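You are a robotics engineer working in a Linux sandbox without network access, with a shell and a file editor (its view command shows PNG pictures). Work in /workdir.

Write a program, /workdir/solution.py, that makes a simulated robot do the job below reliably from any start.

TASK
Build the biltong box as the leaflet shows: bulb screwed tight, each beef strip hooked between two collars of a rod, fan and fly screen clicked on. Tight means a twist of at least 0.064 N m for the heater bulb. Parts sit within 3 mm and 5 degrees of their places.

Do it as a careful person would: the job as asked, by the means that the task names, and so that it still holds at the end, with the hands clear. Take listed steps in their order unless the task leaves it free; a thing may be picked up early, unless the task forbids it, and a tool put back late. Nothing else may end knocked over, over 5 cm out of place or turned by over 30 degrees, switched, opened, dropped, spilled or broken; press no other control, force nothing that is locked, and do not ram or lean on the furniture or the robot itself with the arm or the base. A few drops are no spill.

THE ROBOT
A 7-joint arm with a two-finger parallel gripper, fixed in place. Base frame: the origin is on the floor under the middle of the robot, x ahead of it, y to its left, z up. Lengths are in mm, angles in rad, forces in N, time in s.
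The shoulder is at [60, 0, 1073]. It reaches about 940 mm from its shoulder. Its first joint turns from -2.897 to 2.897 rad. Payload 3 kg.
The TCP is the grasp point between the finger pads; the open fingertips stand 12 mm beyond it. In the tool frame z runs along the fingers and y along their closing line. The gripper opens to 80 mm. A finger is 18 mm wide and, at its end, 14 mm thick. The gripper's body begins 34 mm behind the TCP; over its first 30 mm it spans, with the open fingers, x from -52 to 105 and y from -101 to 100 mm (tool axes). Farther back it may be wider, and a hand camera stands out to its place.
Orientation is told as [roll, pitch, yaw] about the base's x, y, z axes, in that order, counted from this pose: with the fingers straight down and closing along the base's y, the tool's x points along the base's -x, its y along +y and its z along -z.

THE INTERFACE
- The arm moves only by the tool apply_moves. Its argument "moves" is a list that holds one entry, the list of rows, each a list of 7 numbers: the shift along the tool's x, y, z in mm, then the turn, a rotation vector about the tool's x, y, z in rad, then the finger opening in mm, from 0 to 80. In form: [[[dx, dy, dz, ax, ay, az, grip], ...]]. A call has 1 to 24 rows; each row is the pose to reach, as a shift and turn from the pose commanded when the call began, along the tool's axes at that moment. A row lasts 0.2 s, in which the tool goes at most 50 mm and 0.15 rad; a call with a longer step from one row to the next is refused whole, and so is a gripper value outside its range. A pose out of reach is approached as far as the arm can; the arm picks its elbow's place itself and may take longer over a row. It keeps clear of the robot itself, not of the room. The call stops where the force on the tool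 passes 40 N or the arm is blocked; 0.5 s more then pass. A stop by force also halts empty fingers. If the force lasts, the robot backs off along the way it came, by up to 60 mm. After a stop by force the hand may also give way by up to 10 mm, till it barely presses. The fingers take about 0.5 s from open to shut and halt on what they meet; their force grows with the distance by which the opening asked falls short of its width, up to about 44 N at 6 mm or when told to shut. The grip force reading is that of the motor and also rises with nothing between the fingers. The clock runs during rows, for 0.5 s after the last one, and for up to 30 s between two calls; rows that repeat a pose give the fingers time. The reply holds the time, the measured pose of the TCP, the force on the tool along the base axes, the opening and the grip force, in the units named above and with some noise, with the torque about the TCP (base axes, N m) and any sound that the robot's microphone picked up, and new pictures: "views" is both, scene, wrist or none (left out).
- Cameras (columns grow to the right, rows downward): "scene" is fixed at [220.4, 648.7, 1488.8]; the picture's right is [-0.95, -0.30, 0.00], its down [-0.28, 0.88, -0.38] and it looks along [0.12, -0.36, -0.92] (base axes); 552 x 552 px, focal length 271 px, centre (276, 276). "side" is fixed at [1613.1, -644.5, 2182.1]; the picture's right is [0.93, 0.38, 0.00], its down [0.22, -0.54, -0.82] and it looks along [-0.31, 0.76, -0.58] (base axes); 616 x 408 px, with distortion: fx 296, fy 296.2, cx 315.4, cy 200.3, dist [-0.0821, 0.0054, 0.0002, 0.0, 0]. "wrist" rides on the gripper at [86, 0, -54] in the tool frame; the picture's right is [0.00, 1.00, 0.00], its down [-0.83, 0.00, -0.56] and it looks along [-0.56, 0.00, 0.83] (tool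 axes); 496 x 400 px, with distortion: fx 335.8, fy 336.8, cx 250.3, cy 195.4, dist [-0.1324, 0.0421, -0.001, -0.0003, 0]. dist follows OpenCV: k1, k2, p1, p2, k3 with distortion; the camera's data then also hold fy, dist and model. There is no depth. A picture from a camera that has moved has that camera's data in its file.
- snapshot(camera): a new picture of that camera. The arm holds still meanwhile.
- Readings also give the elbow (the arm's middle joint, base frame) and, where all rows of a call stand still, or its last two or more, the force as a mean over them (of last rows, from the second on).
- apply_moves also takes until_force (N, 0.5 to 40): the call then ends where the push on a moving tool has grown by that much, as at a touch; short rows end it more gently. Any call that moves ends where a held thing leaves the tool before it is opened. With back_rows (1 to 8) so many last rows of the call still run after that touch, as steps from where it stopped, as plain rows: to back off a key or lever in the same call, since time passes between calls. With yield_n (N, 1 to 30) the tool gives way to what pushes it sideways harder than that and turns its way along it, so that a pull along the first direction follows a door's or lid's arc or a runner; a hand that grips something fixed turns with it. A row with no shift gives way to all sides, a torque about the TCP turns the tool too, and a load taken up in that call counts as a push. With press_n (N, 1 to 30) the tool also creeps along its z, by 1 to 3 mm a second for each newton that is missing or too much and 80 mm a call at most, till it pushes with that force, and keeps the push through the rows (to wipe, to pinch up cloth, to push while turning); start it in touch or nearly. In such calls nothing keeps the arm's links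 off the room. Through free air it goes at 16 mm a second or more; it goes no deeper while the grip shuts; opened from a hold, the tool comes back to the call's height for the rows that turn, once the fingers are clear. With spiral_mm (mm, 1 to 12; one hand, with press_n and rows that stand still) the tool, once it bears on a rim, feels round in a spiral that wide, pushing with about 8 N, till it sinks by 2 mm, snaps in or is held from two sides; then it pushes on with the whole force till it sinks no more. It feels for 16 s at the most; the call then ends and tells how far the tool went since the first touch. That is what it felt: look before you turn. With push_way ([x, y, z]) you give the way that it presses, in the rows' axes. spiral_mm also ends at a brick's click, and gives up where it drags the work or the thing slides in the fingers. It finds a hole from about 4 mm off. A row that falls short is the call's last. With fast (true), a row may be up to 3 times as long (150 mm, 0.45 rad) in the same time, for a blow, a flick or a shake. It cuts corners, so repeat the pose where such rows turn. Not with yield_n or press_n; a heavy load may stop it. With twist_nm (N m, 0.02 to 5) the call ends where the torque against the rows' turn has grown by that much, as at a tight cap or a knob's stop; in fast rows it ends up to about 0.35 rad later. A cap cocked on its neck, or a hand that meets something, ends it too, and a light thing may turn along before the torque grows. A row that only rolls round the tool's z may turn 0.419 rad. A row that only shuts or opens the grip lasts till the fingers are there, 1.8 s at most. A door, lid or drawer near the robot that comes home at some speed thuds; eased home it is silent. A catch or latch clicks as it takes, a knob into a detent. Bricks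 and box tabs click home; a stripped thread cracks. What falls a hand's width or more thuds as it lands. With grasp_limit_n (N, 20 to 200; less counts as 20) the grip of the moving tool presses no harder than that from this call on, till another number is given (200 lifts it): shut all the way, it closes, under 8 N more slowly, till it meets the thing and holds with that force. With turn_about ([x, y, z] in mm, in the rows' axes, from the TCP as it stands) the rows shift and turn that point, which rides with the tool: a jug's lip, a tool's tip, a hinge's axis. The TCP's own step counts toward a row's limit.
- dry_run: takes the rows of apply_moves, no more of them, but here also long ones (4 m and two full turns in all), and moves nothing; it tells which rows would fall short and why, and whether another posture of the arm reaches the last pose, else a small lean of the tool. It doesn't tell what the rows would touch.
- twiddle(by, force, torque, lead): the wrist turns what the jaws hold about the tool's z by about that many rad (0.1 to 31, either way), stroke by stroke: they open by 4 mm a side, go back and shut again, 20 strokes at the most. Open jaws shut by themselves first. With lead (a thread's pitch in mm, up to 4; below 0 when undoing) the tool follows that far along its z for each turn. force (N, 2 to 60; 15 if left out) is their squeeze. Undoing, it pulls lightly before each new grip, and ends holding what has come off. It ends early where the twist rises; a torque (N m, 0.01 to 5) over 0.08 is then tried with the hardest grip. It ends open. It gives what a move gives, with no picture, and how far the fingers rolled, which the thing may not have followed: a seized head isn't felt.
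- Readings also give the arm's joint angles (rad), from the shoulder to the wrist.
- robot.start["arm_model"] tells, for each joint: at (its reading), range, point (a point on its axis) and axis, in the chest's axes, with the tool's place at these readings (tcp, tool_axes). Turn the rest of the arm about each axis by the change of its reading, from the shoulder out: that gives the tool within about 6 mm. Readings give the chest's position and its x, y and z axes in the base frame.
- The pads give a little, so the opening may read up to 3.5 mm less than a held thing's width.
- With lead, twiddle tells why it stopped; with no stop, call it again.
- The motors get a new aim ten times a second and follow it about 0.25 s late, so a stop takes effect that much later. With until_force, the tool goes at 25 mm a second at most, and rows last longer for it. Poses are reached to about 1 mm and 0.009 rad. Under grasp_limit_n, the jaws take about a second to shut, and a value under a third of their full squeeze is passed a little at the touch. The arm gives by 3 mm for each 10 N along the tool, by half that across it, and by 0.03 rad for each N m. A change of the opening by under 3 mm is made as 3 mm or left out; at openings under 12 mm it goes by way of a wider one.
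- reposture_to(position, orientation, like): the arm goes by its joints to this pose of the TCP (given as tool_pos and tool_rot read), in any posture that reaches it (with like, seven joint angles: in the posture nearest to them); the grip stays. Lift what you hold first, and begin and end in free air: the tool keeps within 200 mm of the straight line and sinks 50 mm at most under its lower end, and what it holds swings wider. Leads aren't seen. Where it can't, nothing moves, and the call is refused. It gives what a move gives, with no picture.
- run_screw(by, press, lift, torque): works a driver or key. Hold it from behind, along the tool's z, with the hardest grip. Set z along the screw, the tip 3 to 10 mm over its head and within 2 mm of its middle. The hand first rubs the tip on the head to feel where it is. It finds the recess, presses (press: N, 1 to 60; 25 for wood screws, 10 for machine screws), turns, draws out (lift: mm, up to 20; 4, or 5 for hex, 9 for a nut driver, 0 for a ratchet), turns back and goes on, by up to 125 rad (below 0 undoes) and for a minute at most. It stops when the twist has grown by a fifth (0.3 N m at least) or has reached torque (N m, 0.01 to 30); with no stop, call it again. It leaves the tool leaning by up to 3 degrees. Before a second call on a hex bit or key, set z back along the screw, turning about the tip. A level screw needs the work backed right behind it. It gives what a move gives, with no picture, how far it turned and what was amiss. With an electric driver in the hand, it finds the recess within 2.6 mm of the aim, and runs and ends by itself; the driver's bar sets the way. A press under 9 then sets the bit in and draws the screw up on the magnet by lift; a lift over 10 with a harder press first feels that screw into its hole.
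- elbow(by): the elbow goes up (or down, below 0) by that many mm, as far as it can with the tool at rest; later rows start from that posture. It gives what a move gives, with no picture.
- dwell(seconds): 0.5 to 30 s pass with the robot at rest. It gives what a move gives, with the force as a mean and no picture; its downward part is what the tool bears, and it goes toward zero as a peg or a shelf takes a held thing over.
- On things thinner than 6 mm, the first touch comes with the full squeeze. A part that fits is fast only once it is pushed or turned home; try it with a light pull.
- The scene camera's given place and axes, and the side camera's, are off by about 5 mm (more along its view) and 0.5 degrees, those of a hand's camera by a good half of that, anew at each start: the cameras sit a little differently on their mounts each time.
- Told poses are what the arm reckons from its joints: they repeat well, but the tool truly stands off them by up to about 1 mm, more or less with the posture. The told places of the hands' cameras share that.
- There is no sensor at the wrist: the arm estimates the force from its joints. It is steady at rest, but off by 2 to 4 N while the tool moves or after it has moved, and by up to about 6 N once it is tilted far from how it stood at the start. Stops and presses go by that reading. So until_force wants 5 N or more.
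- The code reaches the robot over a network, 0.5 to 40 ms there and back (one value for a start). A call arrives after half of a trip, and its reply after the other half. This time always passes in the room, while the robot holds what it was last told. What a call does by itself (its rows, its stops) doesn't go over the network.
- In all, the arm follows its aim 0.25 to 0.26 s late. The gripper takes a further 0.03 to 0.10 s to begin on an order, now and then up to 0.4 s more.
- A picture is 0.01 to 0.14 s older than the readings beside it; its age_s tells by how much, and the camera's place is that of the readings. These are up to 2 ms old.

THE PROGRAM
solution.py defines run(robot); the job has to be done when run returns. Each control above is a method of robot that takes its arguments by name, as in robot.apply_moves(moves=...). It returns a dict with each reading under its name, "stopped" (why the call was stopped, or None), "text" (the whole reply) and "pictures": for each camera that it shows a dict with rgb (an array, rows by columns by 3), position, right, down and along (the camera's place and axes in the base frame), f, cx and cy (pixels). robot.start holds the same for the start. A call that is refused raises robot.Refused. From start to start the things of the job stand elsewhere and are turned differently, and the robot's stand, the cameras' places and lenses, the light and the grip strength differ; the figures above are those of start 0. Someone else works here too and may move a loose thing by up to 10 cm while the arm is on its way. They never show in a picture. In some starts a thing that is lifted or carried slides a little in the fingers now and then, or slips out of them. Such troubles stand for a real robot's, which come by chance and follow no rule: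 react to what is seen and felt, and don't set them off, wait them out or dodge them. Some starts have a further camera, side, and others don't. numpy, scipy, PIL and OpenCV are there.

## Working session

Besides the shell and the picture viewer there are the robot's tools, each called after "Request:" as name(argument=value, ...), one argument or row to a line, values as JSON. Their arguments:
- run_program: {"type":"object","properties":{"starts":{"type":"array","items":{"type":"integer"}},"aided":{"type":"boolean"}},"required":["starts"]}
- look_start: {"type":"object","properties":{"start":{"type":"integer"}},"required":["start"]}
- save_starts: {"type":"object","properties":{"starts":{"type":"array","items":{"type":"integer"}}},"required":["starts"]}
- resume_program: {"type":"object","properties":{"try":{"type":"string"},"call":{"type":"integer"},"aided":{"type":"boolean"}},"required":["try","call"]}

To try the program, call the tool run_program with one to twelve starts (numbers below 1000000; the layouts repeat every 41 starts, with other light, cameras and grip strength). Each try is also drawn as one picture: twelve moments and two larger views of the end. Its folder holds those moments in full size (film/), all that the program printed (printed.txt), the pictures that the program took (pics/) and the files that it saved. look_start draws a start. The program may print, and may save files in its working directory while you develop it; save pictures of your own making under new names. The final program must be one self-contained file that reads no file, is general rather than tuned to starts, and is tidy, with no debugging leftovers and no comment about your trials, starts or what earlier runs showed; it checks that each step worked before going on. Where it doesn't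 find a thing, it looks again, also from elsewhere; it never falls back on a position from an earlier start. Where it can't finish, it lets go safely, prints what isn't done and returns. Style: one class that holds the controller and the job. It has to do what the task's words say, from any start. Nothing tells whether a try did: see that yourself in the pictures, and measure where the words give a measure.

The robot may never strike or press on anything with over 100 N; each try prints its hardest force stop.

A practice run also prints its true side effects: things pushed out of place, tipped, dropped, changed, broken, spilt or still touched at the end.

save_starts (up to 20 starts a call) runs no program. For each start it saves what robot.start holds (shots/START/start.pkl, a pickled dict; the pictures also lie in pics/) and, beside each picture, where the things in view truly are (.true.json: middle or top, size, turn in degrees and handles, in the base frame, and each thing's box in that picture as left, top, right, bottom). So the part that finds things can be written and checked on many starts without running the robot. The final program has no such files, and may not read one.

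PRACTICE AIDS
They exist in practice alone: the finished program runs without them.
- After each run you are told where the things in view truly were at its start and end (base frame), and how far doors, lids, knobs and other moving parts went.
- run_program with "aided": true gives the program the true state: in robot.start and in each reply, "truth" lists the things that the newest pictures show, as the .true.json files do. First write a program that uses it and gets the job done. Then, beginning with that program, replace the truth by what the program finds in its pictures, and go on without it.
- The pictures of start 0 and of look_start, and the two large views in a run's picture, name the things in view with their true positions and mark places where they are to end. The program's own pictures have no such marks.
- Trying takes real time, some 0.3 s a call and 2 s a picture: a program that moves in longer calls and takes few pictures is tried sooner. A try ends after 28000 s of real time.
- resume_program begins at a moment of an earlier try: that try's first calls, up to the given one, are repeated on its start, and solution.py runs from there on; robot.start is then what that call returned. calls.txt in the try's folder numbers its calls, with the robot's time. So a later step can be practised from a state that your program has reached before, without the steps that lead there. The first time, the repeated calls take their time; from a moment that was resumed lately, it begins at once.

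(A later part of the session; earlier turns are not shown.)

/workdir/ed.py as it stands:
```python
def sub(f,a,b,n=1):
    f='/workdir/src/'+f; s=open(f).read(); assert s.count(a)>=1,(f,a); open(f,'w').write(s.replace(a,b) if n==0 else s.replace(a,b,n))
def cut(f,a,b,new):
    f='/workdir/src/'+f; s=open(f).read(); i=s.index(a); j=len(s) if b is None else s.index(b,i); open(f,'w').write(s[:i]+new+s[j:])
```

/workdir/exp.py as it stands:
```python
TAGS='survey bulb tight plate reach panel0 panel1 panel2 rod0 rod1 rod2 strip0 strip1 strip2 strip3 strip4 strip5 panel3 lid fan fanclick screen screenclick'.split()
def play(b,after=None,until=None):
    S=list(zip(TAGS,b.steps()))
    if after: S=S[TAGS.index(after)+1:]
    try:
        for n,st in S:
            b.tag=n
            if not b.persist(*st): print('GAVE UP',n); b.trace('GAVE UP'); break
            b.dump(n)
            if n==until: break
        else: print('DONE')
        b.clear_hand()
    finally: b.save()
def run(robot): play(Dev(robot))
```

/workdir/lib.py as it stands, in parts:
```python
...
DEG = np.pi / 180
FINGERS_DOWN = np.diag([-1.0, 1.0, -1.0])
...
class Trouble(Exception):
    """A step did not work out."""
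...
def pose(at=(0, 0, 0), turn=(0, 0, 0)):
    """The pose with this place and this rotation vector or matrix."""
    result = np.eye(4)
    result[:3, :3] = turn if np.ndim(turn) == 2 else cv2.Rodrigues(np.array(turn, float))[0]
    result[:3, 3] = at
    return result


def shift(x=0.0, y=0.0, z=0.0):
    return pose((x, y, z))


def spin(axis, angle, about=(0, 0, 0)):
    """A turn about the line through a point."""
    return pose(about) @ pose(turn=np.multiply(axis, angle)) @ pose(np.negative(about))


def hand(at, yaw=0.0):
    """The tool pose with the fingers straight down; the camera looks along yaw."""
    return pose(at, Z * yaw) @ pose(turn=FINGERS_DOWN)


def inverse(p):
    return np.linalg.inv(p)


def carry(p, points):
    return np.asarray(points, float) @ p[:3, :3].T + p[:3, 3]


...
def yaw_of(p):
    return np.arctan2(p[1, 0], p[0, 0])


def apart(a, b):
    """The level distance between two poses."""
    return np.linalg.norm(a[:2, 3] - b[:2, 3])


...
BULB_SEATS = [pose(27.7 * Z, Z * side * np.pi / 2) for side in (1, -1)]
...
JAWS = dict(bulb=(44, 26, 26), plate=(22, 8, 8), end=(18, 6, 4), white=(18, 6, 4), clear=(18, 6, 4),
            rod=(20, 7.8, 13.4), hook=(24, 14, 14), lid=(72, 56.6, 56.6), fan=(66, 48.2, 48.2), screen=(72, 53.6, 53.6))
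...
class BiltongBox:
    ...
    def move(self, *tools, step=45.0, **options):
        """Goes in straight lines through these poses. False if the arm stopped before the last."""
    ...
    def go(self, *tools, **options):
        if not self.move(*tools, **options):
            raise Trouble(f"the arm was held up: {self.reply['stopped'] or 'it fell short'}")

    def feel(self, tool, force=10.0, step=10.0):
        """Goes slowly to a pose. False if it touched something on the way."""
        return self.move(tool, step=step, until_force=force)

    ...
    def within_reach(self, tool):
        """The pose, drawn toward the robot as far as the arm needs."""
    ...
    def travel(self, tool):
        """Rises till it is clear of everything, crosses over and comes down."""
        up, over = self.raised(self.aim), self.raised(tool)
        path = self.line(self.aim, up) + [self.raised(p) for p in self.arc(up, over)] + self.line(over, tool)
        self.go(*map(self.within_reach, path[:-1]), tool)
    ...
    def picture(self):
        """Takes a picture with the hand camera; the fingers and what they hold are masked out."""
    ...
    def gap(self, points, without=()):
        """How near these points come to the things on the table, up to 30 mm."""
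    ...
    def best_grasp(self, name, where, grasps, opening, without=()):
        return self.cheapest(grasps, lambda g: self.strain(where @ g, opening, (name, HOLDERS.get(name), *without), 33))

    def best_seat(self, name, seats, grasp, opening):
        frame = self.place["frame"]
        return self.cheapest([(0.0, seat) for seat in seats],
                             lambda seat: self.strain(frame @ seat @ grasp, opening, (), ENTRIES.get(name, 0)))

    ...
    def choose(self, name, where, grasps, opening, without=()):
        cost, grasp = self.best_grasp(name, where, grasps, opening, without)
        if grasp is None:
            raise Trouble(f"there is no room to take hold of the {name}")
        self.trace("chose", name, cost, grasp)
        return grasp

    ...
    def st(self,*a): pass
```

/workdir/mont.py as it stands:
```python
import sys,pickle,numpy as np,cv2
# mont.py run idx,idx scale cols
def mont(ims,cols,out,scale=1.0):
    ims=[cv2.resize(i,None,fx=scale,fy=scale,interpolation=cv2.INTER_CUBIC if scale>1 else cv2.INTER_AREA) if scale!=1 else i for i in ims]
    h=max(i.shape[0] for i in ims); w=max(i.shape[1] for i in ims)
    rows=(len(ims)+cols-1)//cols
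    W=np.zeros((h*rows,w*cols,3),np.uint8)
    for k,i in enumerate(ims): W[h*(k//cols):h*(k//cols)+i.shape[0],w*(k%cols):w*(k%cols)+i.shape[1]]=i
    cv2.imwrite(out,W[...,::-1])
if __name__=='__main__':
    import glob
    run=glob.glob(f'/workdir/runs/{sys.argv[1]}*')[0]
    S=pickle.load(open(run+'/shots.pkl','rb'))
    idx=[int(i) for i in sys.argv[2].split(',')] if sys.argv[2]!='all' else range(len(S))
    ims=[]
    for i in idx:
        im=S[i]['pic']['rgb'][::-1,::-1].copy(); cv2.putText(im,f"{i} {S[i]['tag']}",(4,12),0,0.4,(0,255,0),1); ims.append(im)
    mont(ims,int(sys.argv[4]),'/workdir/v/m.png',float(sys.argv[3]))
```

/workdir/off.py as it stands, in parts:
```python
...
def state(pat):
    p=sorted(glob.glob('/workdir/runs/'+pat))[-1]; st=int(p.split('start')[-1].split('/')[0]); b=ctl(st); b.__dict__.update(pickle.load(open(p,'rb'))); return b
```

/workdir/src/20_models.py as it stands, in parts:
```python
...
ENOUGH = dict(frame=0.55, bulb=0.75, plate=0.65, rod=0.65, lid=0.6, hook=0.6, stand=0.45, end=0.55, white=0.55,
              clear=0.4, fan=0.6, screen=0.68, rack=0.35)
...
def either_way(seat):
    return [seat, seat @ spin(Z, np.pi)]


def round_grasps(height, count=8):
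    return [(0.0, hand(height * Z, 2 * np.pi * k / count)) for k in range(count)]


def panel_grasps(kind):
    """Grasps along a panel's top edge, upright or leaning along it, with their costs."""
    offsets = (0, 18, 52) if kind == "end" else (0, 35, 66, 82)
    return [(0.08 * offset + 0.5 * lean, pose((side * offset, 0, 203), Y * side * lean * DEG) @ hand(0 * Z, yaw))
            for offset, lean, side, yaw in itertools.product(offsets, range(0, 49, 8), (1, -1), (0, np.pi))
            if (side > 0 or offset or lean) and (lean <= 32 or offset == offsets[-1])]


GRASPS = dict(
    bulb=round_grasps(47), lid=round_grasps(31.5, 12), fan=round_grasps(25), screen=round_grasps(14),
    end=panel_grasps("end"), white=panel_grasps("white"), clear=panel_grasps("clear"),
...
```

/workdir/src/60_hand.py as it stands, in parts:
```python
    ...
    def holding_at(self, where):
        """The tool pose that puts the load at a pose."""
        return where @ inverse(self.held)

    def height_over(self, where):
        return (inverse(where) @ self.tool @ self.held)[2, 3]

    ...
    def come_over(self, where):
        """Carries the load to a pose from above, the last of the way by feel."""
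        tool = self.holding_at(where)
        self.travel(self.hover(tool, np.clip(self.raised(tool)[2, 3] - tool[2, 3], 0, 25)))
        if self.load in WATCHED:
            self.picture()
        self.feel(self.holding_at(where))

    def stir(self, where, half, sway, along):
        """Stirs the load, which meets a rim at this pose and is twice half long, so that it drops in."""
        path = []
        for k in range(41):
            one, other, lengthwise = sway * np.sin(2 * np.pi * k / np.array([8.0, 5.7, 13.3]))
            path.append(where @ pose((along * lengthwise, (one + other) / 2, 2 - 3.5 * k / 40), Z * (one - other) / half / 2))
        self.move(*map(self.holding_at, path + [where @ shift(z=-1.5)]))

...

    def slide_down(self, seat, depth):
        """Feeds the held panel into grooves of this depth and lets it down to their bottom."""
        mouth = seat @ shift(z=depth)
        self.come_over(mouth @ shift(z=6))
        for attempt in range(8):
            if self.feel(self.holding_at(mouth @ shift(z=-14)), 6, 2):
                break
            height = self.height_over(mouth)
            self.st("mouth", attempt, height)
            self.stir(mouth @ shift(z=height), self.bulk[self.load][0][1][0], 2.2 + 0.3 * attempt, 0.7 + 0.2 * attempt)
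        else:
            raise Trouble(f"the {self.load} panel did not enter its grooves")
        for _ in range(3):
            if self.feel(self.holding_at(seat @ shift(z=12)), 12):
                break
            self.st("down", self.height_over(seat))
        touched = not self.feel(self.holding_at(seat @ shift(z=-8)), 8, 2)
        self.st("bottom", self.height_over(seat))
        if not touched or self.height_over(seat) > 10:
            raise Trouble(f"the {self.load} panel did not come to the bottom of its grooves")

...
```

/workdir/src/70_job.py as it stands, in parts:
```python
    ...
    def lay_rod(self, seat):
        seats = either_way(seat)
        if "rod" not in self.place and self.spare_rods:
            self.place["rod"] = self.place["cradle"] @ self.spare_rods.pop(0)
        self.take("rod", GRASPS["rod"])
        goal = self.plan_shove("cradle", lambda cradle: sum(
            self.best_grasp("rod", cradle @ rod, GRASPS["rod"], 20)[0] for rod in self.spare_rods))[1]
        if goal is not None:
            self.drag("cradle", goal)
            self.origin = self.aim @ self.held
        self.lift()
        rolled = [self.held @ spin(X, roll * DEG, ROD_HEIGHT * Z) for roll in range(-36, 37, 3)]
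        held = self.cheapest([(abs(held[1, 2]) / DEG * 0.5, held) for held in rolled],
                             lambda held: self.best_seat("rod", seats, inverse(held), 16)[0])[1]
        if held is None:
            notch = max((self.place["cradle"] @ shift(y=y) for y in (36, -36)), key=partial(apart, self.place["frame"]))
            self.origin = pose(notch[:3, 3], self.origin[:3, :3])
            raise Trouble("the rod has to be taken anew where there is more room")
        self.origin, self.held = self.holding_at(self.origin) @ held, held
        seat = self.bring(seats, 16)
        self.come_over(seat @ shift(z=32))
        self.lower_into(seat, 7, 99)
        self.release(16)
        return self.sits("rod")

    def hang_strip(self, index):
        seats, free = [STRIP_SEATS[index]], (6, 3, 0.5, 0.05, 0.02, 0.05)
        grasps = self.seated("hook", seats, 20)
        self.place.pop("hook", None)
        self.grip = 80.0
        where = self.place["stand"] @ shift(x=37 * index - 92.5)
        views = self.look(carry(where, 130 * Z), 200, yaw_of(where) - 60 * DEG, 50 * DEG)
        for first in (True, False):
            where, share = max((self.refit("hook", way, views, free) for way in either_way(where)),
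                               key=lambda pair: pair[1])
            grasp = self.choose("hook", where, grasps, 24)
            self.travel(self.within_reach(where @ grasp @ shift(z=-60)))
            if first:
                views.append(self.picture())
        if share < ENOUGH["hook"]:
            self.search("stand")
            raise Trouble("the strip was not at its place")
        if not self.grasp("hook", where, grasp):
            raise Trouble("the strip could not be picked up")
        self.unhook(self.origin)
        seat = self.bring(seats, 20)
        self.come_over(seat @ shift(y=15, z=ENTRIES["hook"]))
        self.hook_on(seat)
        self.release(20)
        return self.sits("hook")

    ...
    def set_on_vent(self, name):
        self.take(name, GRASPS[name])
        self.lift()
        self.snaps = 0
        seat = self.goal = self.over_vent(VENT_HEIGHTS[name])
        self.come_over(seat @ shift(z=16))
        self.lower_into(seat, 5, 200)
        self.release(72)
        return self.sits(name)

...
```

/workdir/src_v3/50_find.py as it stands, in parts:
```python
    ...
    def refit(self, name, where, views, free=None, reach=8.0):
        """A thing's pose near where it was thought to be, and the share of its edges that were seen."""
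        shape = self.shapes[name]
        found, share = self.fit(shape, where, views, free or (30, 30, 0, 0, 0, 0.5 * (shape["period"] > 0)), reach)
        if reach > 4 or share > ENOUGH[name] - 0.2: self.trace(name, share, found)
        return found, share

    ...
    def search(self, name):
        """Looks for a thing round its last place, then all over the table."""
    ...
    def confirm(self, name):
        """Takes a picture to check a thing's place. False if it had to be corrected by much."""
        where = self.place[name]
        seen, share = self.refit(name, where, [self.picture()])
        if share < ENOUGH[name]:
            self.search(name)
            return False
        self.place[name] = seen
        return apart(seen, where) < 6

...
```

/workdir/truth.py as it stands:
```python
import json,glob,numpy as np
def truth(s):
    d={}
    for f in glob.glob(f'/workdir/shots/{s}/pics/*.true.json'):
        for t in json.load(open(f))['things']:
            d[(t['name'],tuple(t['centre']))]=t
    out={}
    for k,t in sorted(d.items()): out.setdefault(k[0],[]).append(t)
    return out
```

View /workdir/v/m.png

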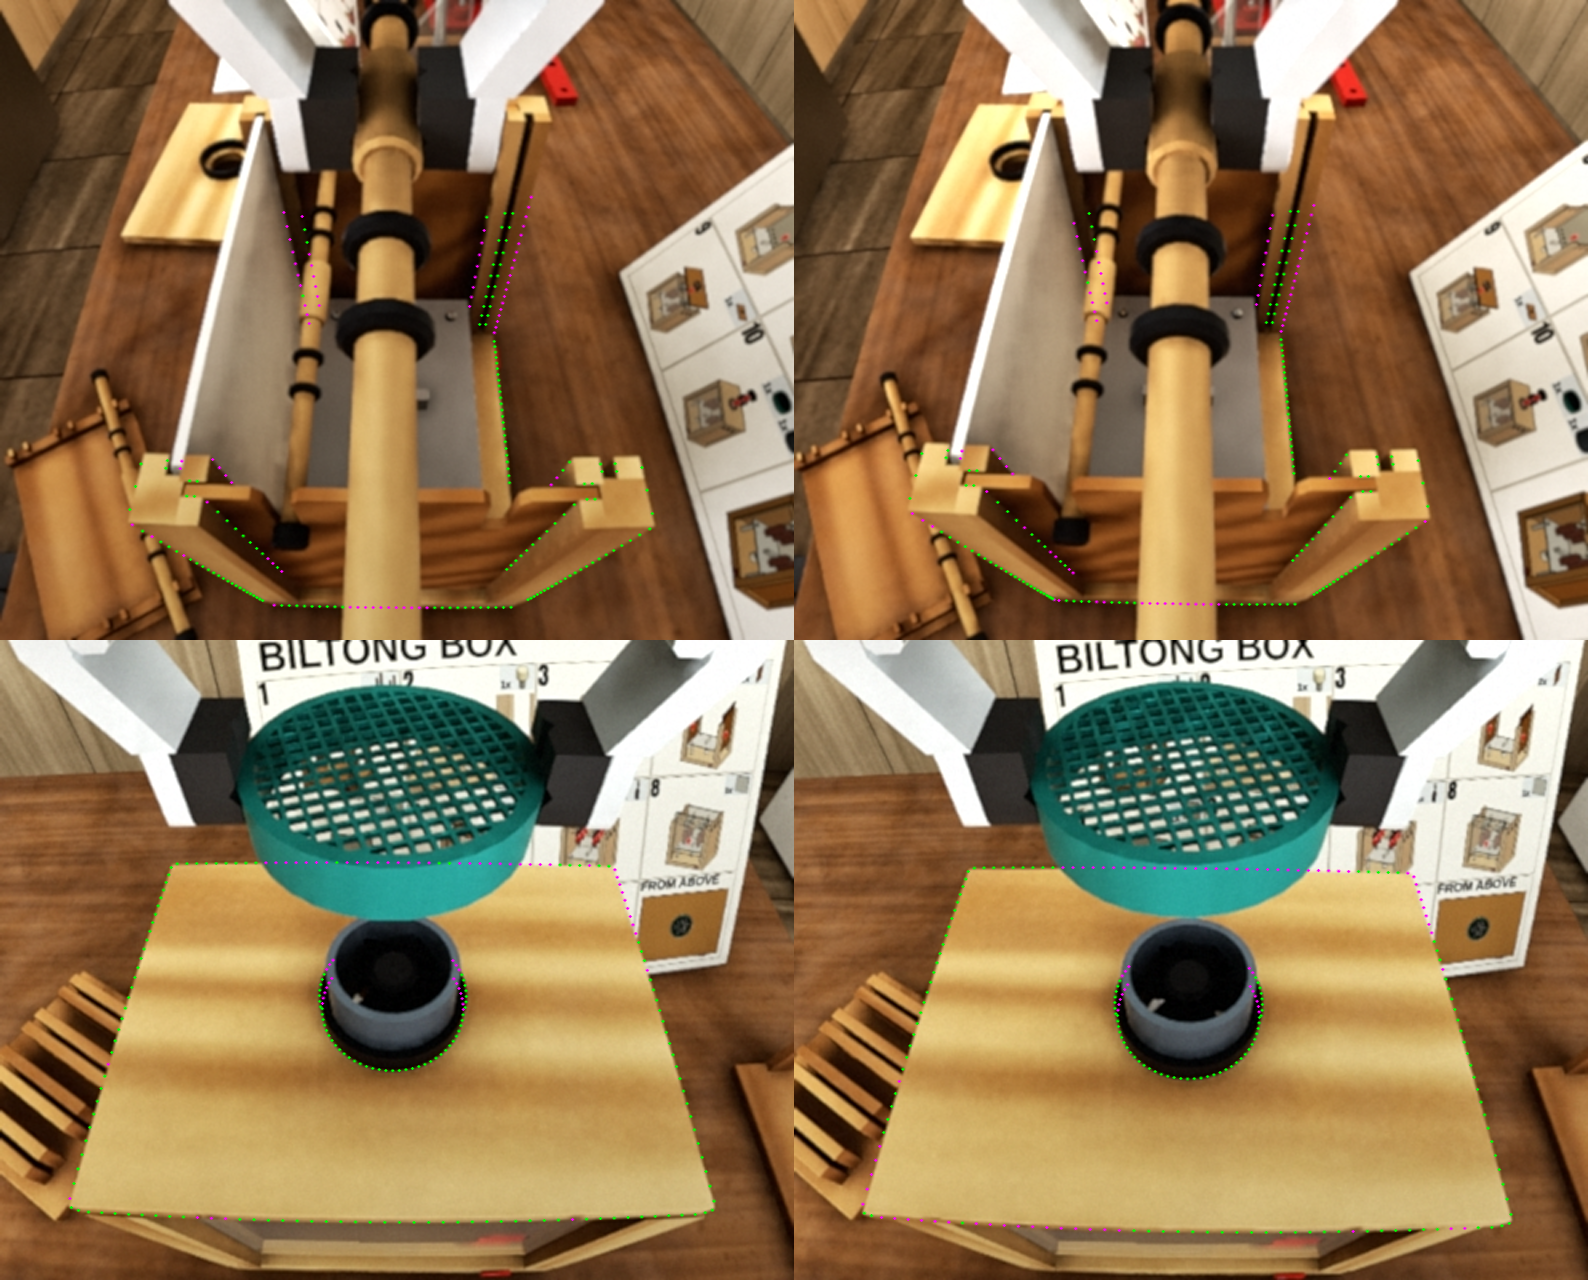

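```bash
cd /workdir; cat > t18.py <<'E'
from off import *
def G(h,n,leans,rolls=(0,)):
    return [(0.4*abs(l)+0.5*abs(r), hand((h+0.08*abs(l))*Z,2*np.pi*k/n)@spin(Y,l*DEG)@spin(X,r*DEG)) for k in range(n) for l in leans for r in rolls]
for pat in sorted(glob.glob('runs/03[034]*/state_survey*')):
    b=state(pat[5:]); o=[pat[5:16]]
    for g in (G(47,8,[0]),G(47,24,[0]),G(47,24,range(-24,25,8))):
        c,gr=b.best_grasp('bulb',b.place['bulb'],g,44); o.append('%.0f'%c)
    if gr is not None:
        held=inverse(gr); held=held@spin(Z,yaw_of(inverse(held)@pose(turn=FINGERS_DOWN)))
        o.append('lean %.0f seat %.0f'%(np.degrees(np.arccos(-gr[2,2])),b.best_seat('bulb',BULB_SEATS,inverse(held),36)[0]))
    for n in ('bulb','plate','rack','cradle','rod'): b.place.pop(n)
    for n,h in (('fan',25),('screen',14)):
        o.append('| '+n+' '+' '.join('%.0f'%b.best_grasp(n,b.place[n],g,JAWS[n][0])[0] for g in (G(h,8,[0]),G(h,24,[0]),G(h,24,range(-24,25,8)))))
    o.append('| bulb-frame %.0f bulb-stand %.0f'%(b.gap(b.place['holder'][None,:3,3],('holder','stand')),0))
    print(*o, np.round(carry(inverse(b.place['frame']),b.place['holder'][:3,3])[:2]),np.round(carry(inverse(b.place['stand']),b.place['holder'][:3,3])[:2]))
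E
python3 t18.py
```

```text
030_start0/ 1 1 1 lean 0 seat 12 | fan 1 1 1 | screen 0 0 0 | bulb-frame 30 bulb-stand 0 [ 221. -189.] [-235.  160.]
030_start1/ 0 0 0 lean 0 seat 16 | fan 0 0 0 | screen 25 25 10 | bulb-frame 30 bulb-stand 0 [ 201. -271.] [-214.  199.]
030_start2/ 0 0 0 lean 0 seat 10 | fan 1 0 0 | screen 18 18 9 | bulb-frame 30 bulb-stand 0 [ 189. -227.] [-243.  152.]
030_start3/ 1 0 0 lean 0 seat 23 | fan 1 1 1 | screen 1 1 1 | bulb-frame 30 bulb-stand 0 [-198.  225.] [-172.  144.]
033_start1/ 0 0 0 lean 0 seat 16 | fan 0 0 0 | screen 25 25 10 | bulb-frame 30 bulb-stand 0 [ 202. -271.] [-215.  198.]
033_start4/ 0 0 0 lean 0 seat 10 | fan 2 1 1 | screen 1 1 1 | bulb-frame 30 bulb-stand 0 [-204.  217.] [-181.  135.]
033_start5/ 0 0 0 lean 0 seat 24 | fan 1 1 1 | screen 17 17 7 | bulb-frame 30 bulb-stand 0 [-275.  224.] [-212.  100.]
033_start7/ 2 1 1 lean 0 seat 25 | fan 2 1 1 | screen 2 2 2 | bulb-frame 30 bulb-stand 0 [ 105. -233.] [-164.  151.]
034_start4/ 0 0 0 lean 0 seat 10 | fan 2 1 1 | screen 1 1 1 | bulb-frame 30 bulb-stand 0 [-203.  217.] [-181.  135.]
034_start5/ 0 0 0 lean 0 seat 24 | fan 1 1 1 | screen 17 16 7 | bulb-frame 30 bulb-stand 0 [-274.  224.] [-212.  101.]
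034_start6/ 0 0 0 lean 0 seat 20 | fan 0 0 0 | screen 19 9 6 | bulb-frame 30 bulb-stand 0 [ 134. -234.] [-178.  208.]
034_start8/ inf inf 4 lean 8 seat 15 | fan 1 1 1 | screen 13 10 5 | bulb-frame 30 bulb-stand 0 [232. -86.] [-112.  105.]
```

```bash
cd /workdir; python3 - <<'E'
from ed import *
cut('20_models.py','def round_grasps','def panel_grasps','''def round_grasps(height, most_lean=24):
    return [(0.6 * abs(lean), hand((height + 0.08 * abs(lean)) * Z, yaw * DEG) @ spin(Y, lean * DEG))
            for yaw in range(0, 360, 20) for lean in range(-most_lean, most_lean + 1, 8)]


''')
sub('20_models.py','round_grasps(31.5, 12)','round_grasps(31.5, 0)')
cut('60_hand.py','    def stir','    def slide_down','''    def stir(self, where, half, sway, along, depth=1.5):
        """Stirs the load, which meets a rim at this pose and is twice half long, so that it drops in."""
        path = []
        for k in range(41):
            one, other, lengthwise = sway * np.sin(2 * np.pi * k / np.array([8.0, 5.7, 13.3]))
            path.append(where @ pose((along * lengthwise, (one + other) / 2, 2 - (2 + depth) * k / 40),
                                     Z * (one - other) / half / 2))
        self.move(*map(self.holding_at, path + [where @ shift(z=-depth)]))

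    def lower_into(self, seat, slack, half):
        """Lowers the load till it rests within slack of its seat, stirring it in where it meets a rim."""
        for attempt in range(4):
            if self.feel(self.holding_at(seat @ shift(z=-8)), 7, 3):
                break
            height = self.height_over(seat)
            self.st("seat", attempt, height)
            if height < slack:
                return
            if attempt < 3:
                self.stir(seat @ shift(z=height), half, 2.0 + attempt, 0.8)
        raise Trouble(f"the {self.load} did not go into its seat")

''')
sub('70_job.py','''        self.come_over(seat @ shift(z=32))
''','''        self.come_over(seat @ shift(z=42))
        self.stir(seat @ shift(z=37.5), 99, 1.7, 1.0, 6.0)
''')
sub('70_job.py','''        self.come_over(seat @ shift(z=16))
''','''        self.come_over(seat @ shift(z=16))
        self.stir(seat @ shift(z=9), 200, 1.7, 1.0, 2.5)
''')
cut('70_job.py','        for first in (True, False):','        if not self.grasp("hook"','''        where, share = max((self.refit("hook", way, views, free) for way in either_way(where)), key=lambda pair: pair[1])
        if share < ENOUGH["hook"]:
            self.search("stand")
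            raise Trouble("the strip was not at its place")
        grasp = self.choose("hook", where, grasps, 24)
        self.travel(self.within_reach(where @ grasp @ shift(z=-60)))
        where = self.refit("hook", where, views + [self.picture()], free)[0]
        self.go(self.within_reach(where @ grasp @ shift(z=-60)))
''')
sub('50_find.py','''        if share < ENOUGH[name]:
            self.search(name)''','''        if share < ENOUGH[name] - 0.1 * (apart(seen, where) < 3):
            self.search(name)''')
E
grep -h "\] hook " runs/03[034]*/log.txt | awk '{printf "%s ", $4; if (NR%4==0) printf "| "}' | cut -c1-1500; ./build.sh exp.py
```

```text
0.79 0.63 0.77 0.6 | 0.82 0.67 0.81 0.6 | 0.74 0.67 0.81 0.62 | 0.89 0.68 0.69 0.55 | 0.87 0.67 0.75 0.56 | 0.87 0.67 0.81 0.63 | 0.8 0.59 0.69 0.56 | 0.85 0.63 0.8 0.6 | 0.85 0.64 0.79 0.59 | 0.87 0.63 0.81 0.56 | 0.92 0.66 0.79 0.59 | 0.86 0.63 0.79 0.6 | 0.76 0.54 0.66 0.54 | 0.86 0.6 0.81 0.58 | 0.85 0.63 0.81 0.58 | 0.83 0.6 0.81 0.57 | 0.86 0.64 0.81 0.56 | 0.87 0.66 0.81 0.58 | 0.85 0.68 0.72 0.62 | 0.87 0.66 0.82 0.58 | 0.9 0.67 0.82 0.59 | 0.87 0.67 0.83 0.57 | 0.9 0.69 0.83 0.61 | 0.86 0.7 0.84 0.63 | 0.78 0.6 0.75 0.54 | 0.83 0.66 0.79 0.59 | 0.84 0.66 0.71 0.55 | 0.86 0.65 0.8 0.57 | 0.87 0.63 0.57 0.51 | 0.84 0.64 0.57 0.5 | 0.85 0.64 0.59 0.52 | 0.84 0.64 0.57 0.51 | 0.85 0.67 0.63 0.51 | 0.85 0.66 0.79 0.59 | 0.77 0.59 0.65 0.54 | 0.84 0.64 0.76 0.54 | 0.8 0.65 0.75 0.54 | 0.84 0.64 0.68 0.54 | 0.83 0.67 0.66 0.54 | 0.87 0.67 0.66 0.58 | 0.79 0.58 0.69 0.56 | 0.83 0.62 0.78 0.56 | 0.82 0.59 0.78 0.54 | 0.85 0.66 0.78 0.58 | 0.87 0.66 0.81 0.59 | 0.86 0.7 0.79 0.62 | 
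```

Request:
run_program(
  starts=[8,9,10,11,12,13],
  aided=true,
)

```text
start 8: the program ran to its end; ended at 1188 s after 644 calls; force stops 0; side effects: none; picture: runs/035_start8/film.png
truly, at the start (base frame, mm): biltong box frame middle [413.0, 361.0, 852.0], turned -45.0 degrees; drip plate middle [610.0, 267.0, 749.0], turned 49.0 degrees; notched end panel middle [292.0, 571.0, 852.0], turned -28.0 degrees; notched end panel middle [311.0, 606.0, 852.0], turned -28.0 degrees; clear front panel middle [330.0, 642.0, 852.0], turned -28.0 degrees; white back panel middle [349.0, 677.0, 852.0], turned -28.0 degrees; hanging rod middle [272.0, 230.0, 758.0], turned -50.0 degrees; hanging rod middle [299.0, 253.0, 758.0], turned -50.0 degrees; hanging rod middle [327.0, 276.0, 758.0], turned -50.0 degrees; hooked beef strip middle [605.0, 73.0, 828.0], turned 42.0 degrees; hooked beef strip middle [632.0, 98.0, 828.0], turned 42.0 degrees; hooked beef strip middle [660.0, 122.0, 828.0], turned 42.0 degrees; hooked beef strip middle [687.0, 147.0, 828.0], turned 42.0 degrees; hooked beef strip middle [714.0, 172.0, 828.0], turned 42.0 degrees; hooked beef strip middle [742.0, 197.0, 828.0], turned 42.0 degrees; biltong box lid middle [141.0, 517.0, 754.0], turned 133.0 degrees
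truly, at the end (base frame, mm): biltong box frame middle [445.0, 418.0, 852.0], turned -47.0 degrees; drip plate middle [446.0, 420.0, 823.0], turned 133.0 degrees; notched end panel middle [378.0, 492.0, 864.0], turned -137.0 degrees; clear front panel middle [395.0, 372.0, 864.0], turned -47.0 degrees; white back panel middle [496.0, 467.0, 864.0], turned -47.0 degrees; hanging rod middle [472.0, 444.0, 932.0], turned -47.0 degrees; hanging rod middle [445.0, 419.0, 932.0], turned -47.0 degrees; hanging rod middle [420.0, 395.0, 932.0], turned -47.0 degrees; hooked beef strip middle [500.0, 414.0, 895.0], turned 133.0 degrees; hooked beef strip middle [443.0, 476.0, 895.0], turned 133.0 degrees; hooked beef strip middle [474.0, 389.0, 895.0], turned 133.0 degrees; hooked beef strip middle [416.0, 451.0, 895.0], turned 133.0 degrees; hooked beef strip middle [447.0, 365.0, 895.0], turned 133.0 degrees; hooked beef strip middle [390.0, 427.0, 895.0], turned 133.0 degrees; biltong box lid middle [445.0, 420.0, 971.0], turned 133.0 degrees; heater bulb middle [446.0, 419.0, 788.0], turned -20.0 degrees
the drip plate: the plate slipped out of the fingers
DONE

start 9: the program ran to its end; ended at 1153 s after 616 calls; force stops 0; side effects: none; picture: runs/035_start9/film.png
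truly, at the start (base frame, mm): biltong box frame middle [490.0, 347.0, 852.0], turned -51.0 degrees; drip plate middle [626.0, 209.0, 749.0], turned 47.0 degrees; notched end panel middle [340.0, 519.0, 852.0], turned -15.0 degrees; notched end panel middle [350.0, 558.0, 852.0], turned -15.0 degrees; clear front panel middle [361.0, 596.0, 852.0], turned -15.0 degrees; white back panel middle [372.0, 635.0, 852.0], turned -15.0 degrees; hanging rod middle [313.0, 217.0, 758.0], turned -28.0 degrees; hanging rod middle [330.0, 248.0, 758.0], turned -28.0 degrees; hanging rod middle [347.0, 280.0, 758.0], turned -28.0 degrees; hooked beef strip middle [656.0, 48.0, 828.0], turned 50.0 degrees; hooked beef strip middle [679.0, 76.0, 828.0], turned 50.0 degrees; hooked beef strip middle [703.0, 104.0, 828.0], turned 50.0 degrees; hooked beef strip middle [727.0, 133.0, 828.0], turned 50.0 degrees; hooked beef strip middle [750.0, 161.0, 828.0], turned 50.0 degrees; hooked beef strip middle [774.0, 190.0, 828.0], turned 50.0 degrees; biltong box lid middle [161.0, 476.0, 754.0], turned -44.0 degrees
truly, at the end (base frame, mm): biltong box frame middle [490.0, 347.0, 852.0], turned -51.0 degrees; drip plate middle [492.0, 348.0, 823.0], turned 129.0 degrees; notched end panel middle [553.0, 271.0, 864.0], turned 39.0 degrees; notched end panel middle [429.0, 425.0, 864.0], turned 39.0 degrees; clear front panel middle [438.0, 304.0, 864.0], turned 129.0 degrees; white back panel middle [545.0, 391.0, 864.0], turned 129.0 degrees; hanging rod middle [464.0, 325.0, 932.0], turned 129.0 degrees; hooked beef strip middle [464.0, 381.0, 895.0], turned 129.0 degrees; hooked beef strip middle [436.0, 359.0, 895.0], turned 129.0 degrees; biltong box lid middle [491.0,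 348.0, 971.0], turned -51.0 degrees; small round fan middle [491.0, 348.0, 989.0], turned 3.0 degrees; teal fly screen middle [491.0, 348.0, 1000.0], turned 9.0 degrees; rod rest middle [320.0, 230.0, 750.0], turned -28.0 degrees; bulb stand middle [493.0, 130.0, 748.0], turned -42.0 degrees; biltong box leaflet middle [790.0, 438.0, 873.0], turned -42.0 degrees; panel rack middle [356.0, 578.0, 761.0], turned -16.0 degrees
DONE

start 10: the program ran to its end; ended at 1284 s after 667 calls; force stops 0; side effects: none; picture: runs/035_start10/film.png
truly, at the start (base frame, mm): biltong box frame middle [370.0, -393.0, 852.0], turned -137.0 degrees; drip plate middle [190.0, -511.0, 749.0], turned -41.0 degrees; notched end panel middle [608.0, -249.0, 852.0], turned -147.0 degrees; notched end panel middle [630.0, -283.0, 852.0], turned -147.0 degrees; clear front panel middle [651.0, -316.0, 852.0], turned -147.0 degrees; white back panel middle [673.0, -350.0, 852.0], turned -147.0 degrees; hanging rod middle [217.0, -213.0, 758.0], turned -133.0 degrees; hanging rod middle [243.0, -238.0, 758.0], turned -133.0 degrees; hanging rod middle [270.0, -262.0, 758.0], turned -133.0 degrees; hooked beef strip middle [82.0, -567.0, 828.0], turned -47.0 degrees; hooked beef strip middle [107.0, -594.0, 828.0], turned -47.0 degrees; hooked beef strip middle [132.0, -622.0, 828.0], turned -47.0 degrees; hooked beef strip middle [157.0, -649.0, 828.0], turned -47.0 degrees; hooked beef strip middle [182.0, -676.0, 828.0], turned -47.0 degrees; hooked beef strip middle [207.0, -703.0, 828.0], turned -47.0 degrees; biltong box lid middle [467.0, -96.0, 754.0], turned 136.0 degrees
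truly, at the end (base frame, mm): biltong box frame middle [371.0, -392.0, 852.0], turned -137.0 degrees; biltong box lid middle [373.0, -393.0, 971.0], turned 42.0 degrees; small round fan middle [373.0, -393.0, 989.0], turned -62.0 degrees; teal fly screen middle [373.0, -393.0, 1000.0], turned -79.0 degrees; biltong box leaflet middle [524.0, -672.0, 873.0], turned -124.0 degrees; bulb stand middle [107.0, -373.0, 748.0], turned -148.0 degrees; panel rack middle [641.0, -301.0, 761.0], turned -147.0 degrees; hook stand middle [145.0, -635.0, 806.0], turned -47.0 degrees
the drip plate: the plate did not go into its seat
DONE

start 11: the program ran to its end; ended at 860 s after 375 calls; force stops 0; side effects: none; picture: runs/035_start11/film.png
truly, at the start (base frame, mm): biltong box frame middle [381.0, 485.0, 852.0], turned -47.0 degrees; drip plate middle [612.0, 386.0, 749.0], turned 36.0 degrees; notched end panel middle [274.0, 690.0, 852.0], turned -30.0 degrees; notched end panel middle [294.0, 724.0, 852.0], turned -30.0 degrees; clear front panel middle [314.0, 759.0, 852.0], turned -30.0 degrees; white back panel middle [333.0, 794.0, 852.0], turned -30.0 degrees; hanging rod middle [253.0, 336.0, 758.0], turned -48.0 degrees; hanging rod middle [280.0, 360.0, 758.0], turned -48.0 degrees; hanging rod middle [306.0, 384.0, 758.0], turned -48.0 degrees; hooked beef strip middle [598.0, 182.0, 828.0], turned 48.0 degrees; hooked beef strip middle [623.0, 210.0, 828.0], turned 48.0 degrees; hooked beef strip middle [647.0, 238.0, 828.0], turned 48.0 degrees; hooked beef strip middle [672.0, 265.0, 828.0], turned 48.0 degrees; hooked beef strip middle [697.0, 293.0, 828.0], turned 48.0 degrees; hooked beef strip middle [722.0, 320.0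, 828.0], turned 48.0 degrees; biltong box lid middle [103.0, 560.0, 754.0], turned -51.0 degrees
truly, at the end (base frame, mm): biltong box frame middle [381.0, 486.0, 852.0], turned -47.0 degrees; drip plate middle [382.0, 486.0, 823.0], turned 133.0 degrees; notched end panel middle [449.0, 414.0, 864.0], turned -137.0 degrees; notched end panel middle [315.0, 559.0, 864.0], turned -137.0 degrees; clear front panel middle [339.0, 765.0, 852.0], turned -50.0 degrees; white back panel middle [339.0, 761.0, 882.0], turned -50.0 degrees; hanging rod middle [253.0, 336.0, 758.0], turned -48.0 degrees; hanging rod middle [280.0, 360.0, 758.0], turned -48.0 degrees; hanging rod middle [306.0, 384.0, 758.0], turned -48.0 degrees; hooked beef strip middle [672.0, 265.0, 828.0], turned 48.0 degrees; hooked beef strip middle [697.0, 293.0, 828.0], turned 48.0 degrees; hooked beef strip middle [722.0, 320.0, 828.0], turned 48.0 degrees; biltong box lid middle [103.0, 560.0, 754.0], turned -51.0 degrees; panel rack middle [322.0, 750.0, 761.0], turned -50.0 degrees; wing nut middle [212.0, 877.0, 750.0], turned 135.0 degrees; wing nut middle [255.0, 919.0, 750.0], turned 135.0 degrees
end panel 1: the end slipped out of the fingers
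the back panel: the white panel did not enter its grooves
the back panel: the white panel could not be picked up
the back panel: the white panel could not be picked up
the back panel: the white panel could not be picked up
the back panel: the white panel could not be picked up
GAVE UP panel2

start 12: the program ran to its end; ended at 1310 s after 690 calls; force stops 0; side effects: none; picture: runs/035_start12/film.png
truly, at the start (base frame, mm): biltong box frame middle [403.0, 510.0, 852.0], turned -52.0 degrees; drip plate middle [523.0, 357.0, 749.0], turned 40.0 degrees; notched end panel middle [297.0, 709.0, 852.0], turned -47.0 degrees; notched end panel middle [326.0, 736.0, 852.0], turned -47.0 degrees; clear front panel middle [356.0, 763.0, 852.0], turned -47.0 degrees; white back panel middle [385.0, 790.0, 852.0], turned -47.0 degrees; hanging rod middle [278.0, 322.0, 758.0], turned -45.0 degrees; hanging rod middle [303.0, 347.0, 758.0], turned -45.0 degrees; hanging rod middle [329.0, 372.0, 758.0], turned -45.0 degrees; hooked beef strip middle [566.0, 197.0, 828.0], turned 42.0 degrees; hooked beef strip middle [594.0, 222.0, 828.0], turned 42.0 degrees; hooked beef strip middle [621.0, 247.0, 828.0], turned 42.0 degrees; hooked beef strip middle [648.0, 272.0, 828.0], turned 42.0 degrees; hooked beef strip middle [675.0, 297.0, 828.0], turned 42.0 degrees; hooked beef strip middle [703.0, 322.0, 828.0], turned 42.0 degrees; biltong box lid middle [98.0, 595.0, 754.0], turned -29.0 degrees
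truly, at the end (base frame, mm): biltong box frame middle [402.0, 511.0, 852.0], turned -52.0 degrees; notched end panel middle [342.0, 590.0, 864.0], turned -142.0 degrees; white back panel middle [457.0, 554.0, 864.0], turned -52.0 degrees; hanging rod middle [432.0, 534.0, 932.0], turned -52.0 degrees; hanging rod middle [404.0, 511.0, 932.0], turned -52.0 degrees; hanging rod middle [375.0, 490.0, 932.0], turned -52.0 degrees; biltong box lid middle [403.0, 512.0, 971.0], turned -52.0 degrees; small round fan middle [403.0, 512.0, 989.0], turned -21.0 degrees; teal fly screen middle [403.0, 512.0, 1000.0], turned -30.0 degrees; rod rest middle [285.0, 338.0, 750.0], turned -46.0 degrees; panel rack middle [332.0, 729.0, 761.0], turned -69.0 degrees; bulb stand middle [437.0, 251.0, 748.0], turned -34.0 degrees; biltong box leaflet middle [731.0, 589.0, 873.0], turned -36.0 degrees; hook stand middle [634.0, 260.0, 806.0], turned 42.0 degrees
rod 2: the rod did not go into its seat
rod 2: the rod did not go into its seat
DONE

start 13: the program ran to its end; ended at 524 s after 206 calls; force stops 0; side effects: none; picture: runs/035_start13/film.png
truly, at the start (base frame, mm): biltong box frame middle [629.0, 59.0, 852.0], turned -91.0 degrees; drip plate middle [589.0, -137.0, 749.0], turned 174.0 degrees; notched end panel middle [664.0, 303.0, 852.0], turned -73.0 degrees; notched end panel middle [702.0, 315.0, 852.0], turned -73.0 degrees; clear front panel middle [740.0, 326.0, 852.0], turned -73.0 degrees; white back panel middle [778.0, 338.0, 852.0], turned -73.0 degrees; hanging rod middle [367.0, 77.0, 758.0], turned -96.0 degrees; hanging rod middle [403.0, 73.0, 758.0], turned -96.0 degrees; hanging rod middle [439.0, 69.0, 758.0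], turned -96.0 degrees; hooked beef strip middle [486.0, -267.0, 828.0], turned -9.0 degrees; hooked beef strip middle [523.0, -273.0, 828.0], turned -9.0 degrees; hooked beef strip middle [559.0, -279.0, 828.0], turned -9.0 degrees; hooked beef strip middle [596.0, -284.0, 828.0], turned -9.0 degrees; hooked beef strip middle [632.0, -290.0, 828.0], turned -9.0 degrees; hooked beef strip middle [669.0, -295.0, 828.0], turned -9.0 degrees; biltong box lid middle [490.0, 340.0, 754.0], turned -89.0 degrees
truly, at the end (base frame, mm): biltong box frame middle [628.0, 66.0, 852.0], turned -91.0 degrees; drip plate middle [490.0, 342.0, 777.0], turned -57.0 degrees; notched end panel middle [664.0, 303.0, 852.0], turned -73.0 degrees; notched end panel middle [702.0, 315.0, 852.0], turned -73.0 degrees; clear front panel middle [740.0, 326.0, 852.0], turned -73.0 degrees; white back panel middle [778.0, 338.0, 852.0], turned -73.0 degrees; hanging rod middle [367.0, 77.0, 758.0], turned -96.0 degrees; hanging rod middle [403.0, 73.0, 758.0], turned -96.0 degrees; hanging rod middle [439.0, 69.0, 758.0], turned -96.0 degrees; hooked beef strip middle [486.0, -267.0, 828.0], turned -9.0 degrees; hooked beef strip middle [523.0, -273.0, 828.0], turned -9.0 degrees; hooked beef strip middle [559.0, -279.0, 828.0], turned -9.0 degrees; hooked beef strip middle [596.0, -284.0, 828.0], turned -9.0 degrees; hooked beef strip middle [632.0, -290.0, 828.0], turned -9.0 degrees; hooked beef strip middle [669.0, -295.0, 828.0], turned -9.0 degrees; biltong box lid middle [490.0, 340.0, 754.0], turned -89.0 degrees
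the drip plate: the plate did not go into its seat
the drip plate: there is no room to take hold of the plate
the drip plate: there is no room to take hold of the plate
the drip plate: there is no room to take hold of the plate
the drip plate: there is no room to take hold of the plate
GAVE UP plate
```

```bash
cd /workdir; ./S 035 | grep -v "^  strip.*hung[-0-9.]* sits0.[4-9][0-9]*([-0-9,]*)p[0-9]*$" | sed 's/<[0-9]* p[0-9]* ELBOW[^>]*>/E/; s/<[0-9]* p[0-9]* NOTE None heard: snap>/snap/' | cut -c1-420
```

```text
== 035_start8
  survey@45 cal0.85 red[0.11, 0.56]
  bulb@79 E c6 g19 seat-0.3 sits0.88(0,-0,-1)p20
  tight@149 tw0.314 tw0.017 tw0.017 sits0.97(-0,-0,-1)p22
  plate@202 c9 g25 <159 p24 NOTE stopped in row 4: the held thing left the tool; the commanded pose is now the measured one> <159 p24 TROUBLE the drip plate the plate slipped out of the fingers> c9 g25 seat0.4 g25 seat6.4 seat-0.5 sits0.83(-1,-1,-0)p31
  reach@202 
  panel0@226 c2 g24 bottom-0.1 sits0.53(0,-0,-0)p35
  panel1@250 c3 g24 bottom-0.1 sits0.6(0,0,-1)p39
  panel2@276 E c4 g24 bottom0.1 sits0.77(-0,0,1)p43
  rod0@298 c4 g25 seat-0.2 sits0.82(0,-0,-2)p47
  rod1@320 c2 g25 seat-0.1 sits0.81(1,-0,-1)p51
  rod2@342 c2 g24 seat-0.1 sits0.71(0,-0,-2)p55
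  panel3@546 c4 g24 bottom-0.3 sits0.77(0,-0,-0)p89
  lid@568 E c1 g24 seat1.4 sits0.75(1,-1,-0)p93
  fan@590 c0 g25 seat1.4 sits0.74(0,0,1)p97
  fanclick@606 touch1.8 snap pushed0.5/17N
  screen@628 c7 g24 seat1.6 sits0.89(-0,-0,1)p102
  screenclick@643 touch1.1 snap pushed-0.1/16N
== 035_start9
  survey@42 cal0.88 red[0.25, 0.59]
  bulb@65 c1 g17 seat5.7 sits0.97(-0,0,-0)p17
  tight@134 tw0.175 tw0.035 tw0.017 sits0.97(-0,-0,-1)p19
  plate@173 c26 g30 seat0.3 g31 seat-0.4 sits0.88(-0,-0,-0)p26
  reach@173 
  panel0@197 c2 g31 bottom0.1 sits0.6(-0,0,0)p30
  panel1@221 c2 g31 bottom-0.1 sits0.54(-0,0,-1)p34
  panel2@246 c4 g31 bottom0.1 sits0.75(0,0,0)p38
  rod0@271 c2 g30 SHOVE cradle 27.67[0.0, 21.0, 0.0]-0.00 seat-0.5 sits0.82(-1,-0,-1)p42
  rod1@295 c2 g30 seat-0.3 sits0.82(-0,-0,-1)p46
  rod2@319 c8 g31 seat-0.3 sits0.71(-0,-1,-1)p50
  panel3@519 c4 g31 bottom-0.1 sits0.73(0,0,-0)p84
  lid@541 E c1 g31 HELD(0.41,0.45,2.0,0.0)p87 seat0.9 sits0.72(1,0,-0)p88
  fan@563 c1 g31 seat1.4 sits0.75(-0,0,2)p92
  fanclick@578 touch1.6 snap pushed0.3/16N
  screen@600 c0 g31 seat1.4 sits0.9(-0,0,2)p97
  screenclick@615 touch1.1 snap pushed-0.4/17N
== 035_start10
  survey@42 cal0.83 red[0.22, 0.59]
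  bulb@65 c1 g21 seat5.9 sits0.97(-0,-0,-0)p17
  tight@134 tw0.314 tw0.035 tw0.017 sits0.97(-0,1,-0)p19
  plate@210 c23 g42 seat0.1 g43 HELD(0.33,0.33,0.0,0.0)p25 seat7.7 seat7.1 seat6.9 seat6.8 <177 p25 TROUBLE the drip plate the plate did not go into its seat> HELD(0.38,0.38,0.0,0.0)p26 c19 g43 seat-0.9 sits0.88(0,-1,0)p31
  reach@210 
  panel0@234 c2 g42 bottom-0.1 sits0.5(0,-0,-1)p35
  panel1@258 c2 g42 bottom-0.0 sits0.52(0,-0,-0)p39
  panel2@283 c4 g43 bottom-0.1 sits0.75(-0,0,1)p43
  rod0@305 c9 g42 HELD(0.61,0.62,2.0,0.0)p46 seat-0.2 sits0.68(0,0,-2)p47
  rod1@329 E c4 g42 seat-0.1 sits0.75(-0,0,-1)p51
  rod2@351 c7 g42 seat-0.2 sits0.68(-0,1,-2)p55
  strip2@443 c4 g21 hung-0.5 sits0.35(-0,0,-0)p70 sits0.38(-0,-0,0)p71
  panel3@557 c4 g43 bottom0.1 sits0.74(0,-0,0)p90
  lid@579 E c1 g43 HELD(0.36,0.38,2.0,0.0)p93 seat1.3 sits0.81(1,0,-0)p94
  fan@601 c1 g43 seat1.3 sits0.74(1,0,1)p98
  fanclick@616 touch1.9 snap pushed0.7/18N
  screen@652 c0 <622 p100 missed screen 0.0> c1 c0 g42 seat1.7 sits0.86(-0,-0,1)p106
  screenclick@666 touch1.3 snap pushed-0.3/16N
== 035_start11
  survey@42 cal0.86 red[0.27, 0.63]
  bulb@70 E c0 g17 HELD(0.19,0.87,2.0,0.0)p16 seat9.0 seat2.7 sits0.97(-0,-0,-0)p17
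  tight@139 tw0.314 tw0.035 tw0.035 sits0.97(-0,-0,-0)p19
  plate@178 c14 g25 seat-0.1 g26 seat-0.4 sits0.78(0,1,1)p26
  reach@180 E
  panel0@230 SHOVE rack 41.22[0.0, -21.0, 0.0]-24.00 c3 c2 g25 <203 p30 NOTE stopped in row 5: the held thing left the tool; the commanded pose is now the measured one> <203 p30 TROUBLE end panel 1 the end slipped out of the fingers> E c2 g26 bottom0.5 sits0.53(0,-0,0)p34
  panel1@254 c2 g25 bottom0.4 sits0.57(0,0,-0)p38
  ... c11 g26 mouth-0.4 mouth-0.5 mouth-0.4 mouth-0.6 mouth-0.7 mouth-1.1 mouth-1.2 mouth-1.5 <294 p41 TROUBLE the back panel the white panel did not enter its grooves> mouth5.4 mouth6.2 mouth5.8 mouth6.7 mouth7.0 mouth7.9 mouth8.8 mouth10.2 c11 <334 p43 missed white 7.5> <335 p43 TROUBLE the back panel the white panel could not be picked up> c11 <351 p47 missed white stopped in row 4: the force on the tool changed b
== 035_start12
  survey@37 cal0.89 red[0.24, 0.64]
  bulb@60 c1 g20 seat5.5 sits0.95(0,-0,-0)p16
  tight@131 E tw0.314 tw0.017 tw0.035 sits1.0(-0,0,-1)p18
  plate@171 c21 g42 seat0.0 g41 seat-0.7 sits0.88(-0,-1,0)p25
  reach@173 E
  panel0@209 SHOVE rack 40.34[10.5, -21.0, 0.0]-24.00 c3 c1 g42 bottom0.3 sits0.57(0,-0,-1)p31
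  panel1@239 c2 g42 mouth-0.3 mouth0.1 bottom0.2 sits0.6(0,-0,-0)p35
  panel2@263 c6 g42 bottom-0.1 sits0.82(0,-0,0)p39
  rod0@288 E c2 g41 SHOVE cradle 27.95[21.0, 21.0, 0.0]0.00 seat-0.2 sits0.82(-0,-0,-1)p43
  rod1@368 c2 g42 <305 p46 TROUBLE rod 2 the rod did not go into its seat> HELD(0.39,0.41,-3.0,0.0)p47 c2 g41 HELD(0.43,0.45,2.0,0.0)p49 <331 p50 TROUBLE rod 2 the rod did not go into its seat> HELD(0.41,0.44,-3.0,0.0)p51 c4 c3 g41 HELD(0.59,0.63,2.0,0.0)p56 seat0.3 sits0.79(-0,-0,-1)p57
  rod2@390 c13 g41 HELD(0.53,0.57,2.0,0.0)p60 seat-0.2 sits0.71(0,-0,-1)p61
  panel3@594 c3 g42 bottom4.8 sits0.72(-0,0,-0)p95
  lid@614 c0 g41 HELD(0.4,0.47,2.0,0.0)p98 seat1.2 sits0.74(0,-0,-0)p99
  fan@636 c0 g41 seat1.2 sits0.73(0,0,1)p103
  fanclick@652 touch1.9 snap pushed0.6/18N
  screen@674 c6 g42 seat1.7 sits0.91(-0,0,1)p108
  screenclick@689 touch1.1 snap pushed-0.2/16N
== 035_start13
  survey@42 cal0.86 red[0.23, 0.62]
  bulb@67 E c1 g18 seat-0.2 sits0.95(-0,0,-1)p17
  tight@136 tw0.314 tw0.035 tw0.017 sits1.0(-0,0,-1)p19
  ... SHOVE frame 29.44[-10.5, 0.0, 0.0]-0.00 c23 tw0.035 tw0.035 tw0.017 sits0.95(-0,0,-0)p22 c20 g32 HELD(0.07,0.31,4.0,0.0)p25 seat9.1 seat8.9 seat8.9 seat8.7 <187 p25 TROUBLE the drip plate the plate did not go into its seat> <188 p25 NOTE stopped in row 19: the held thing left the tool; the commanded pose is now the measured on> SHOVE frame infNone <192 p26 TROUBLE the drip plate there is no room to take hold of
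```

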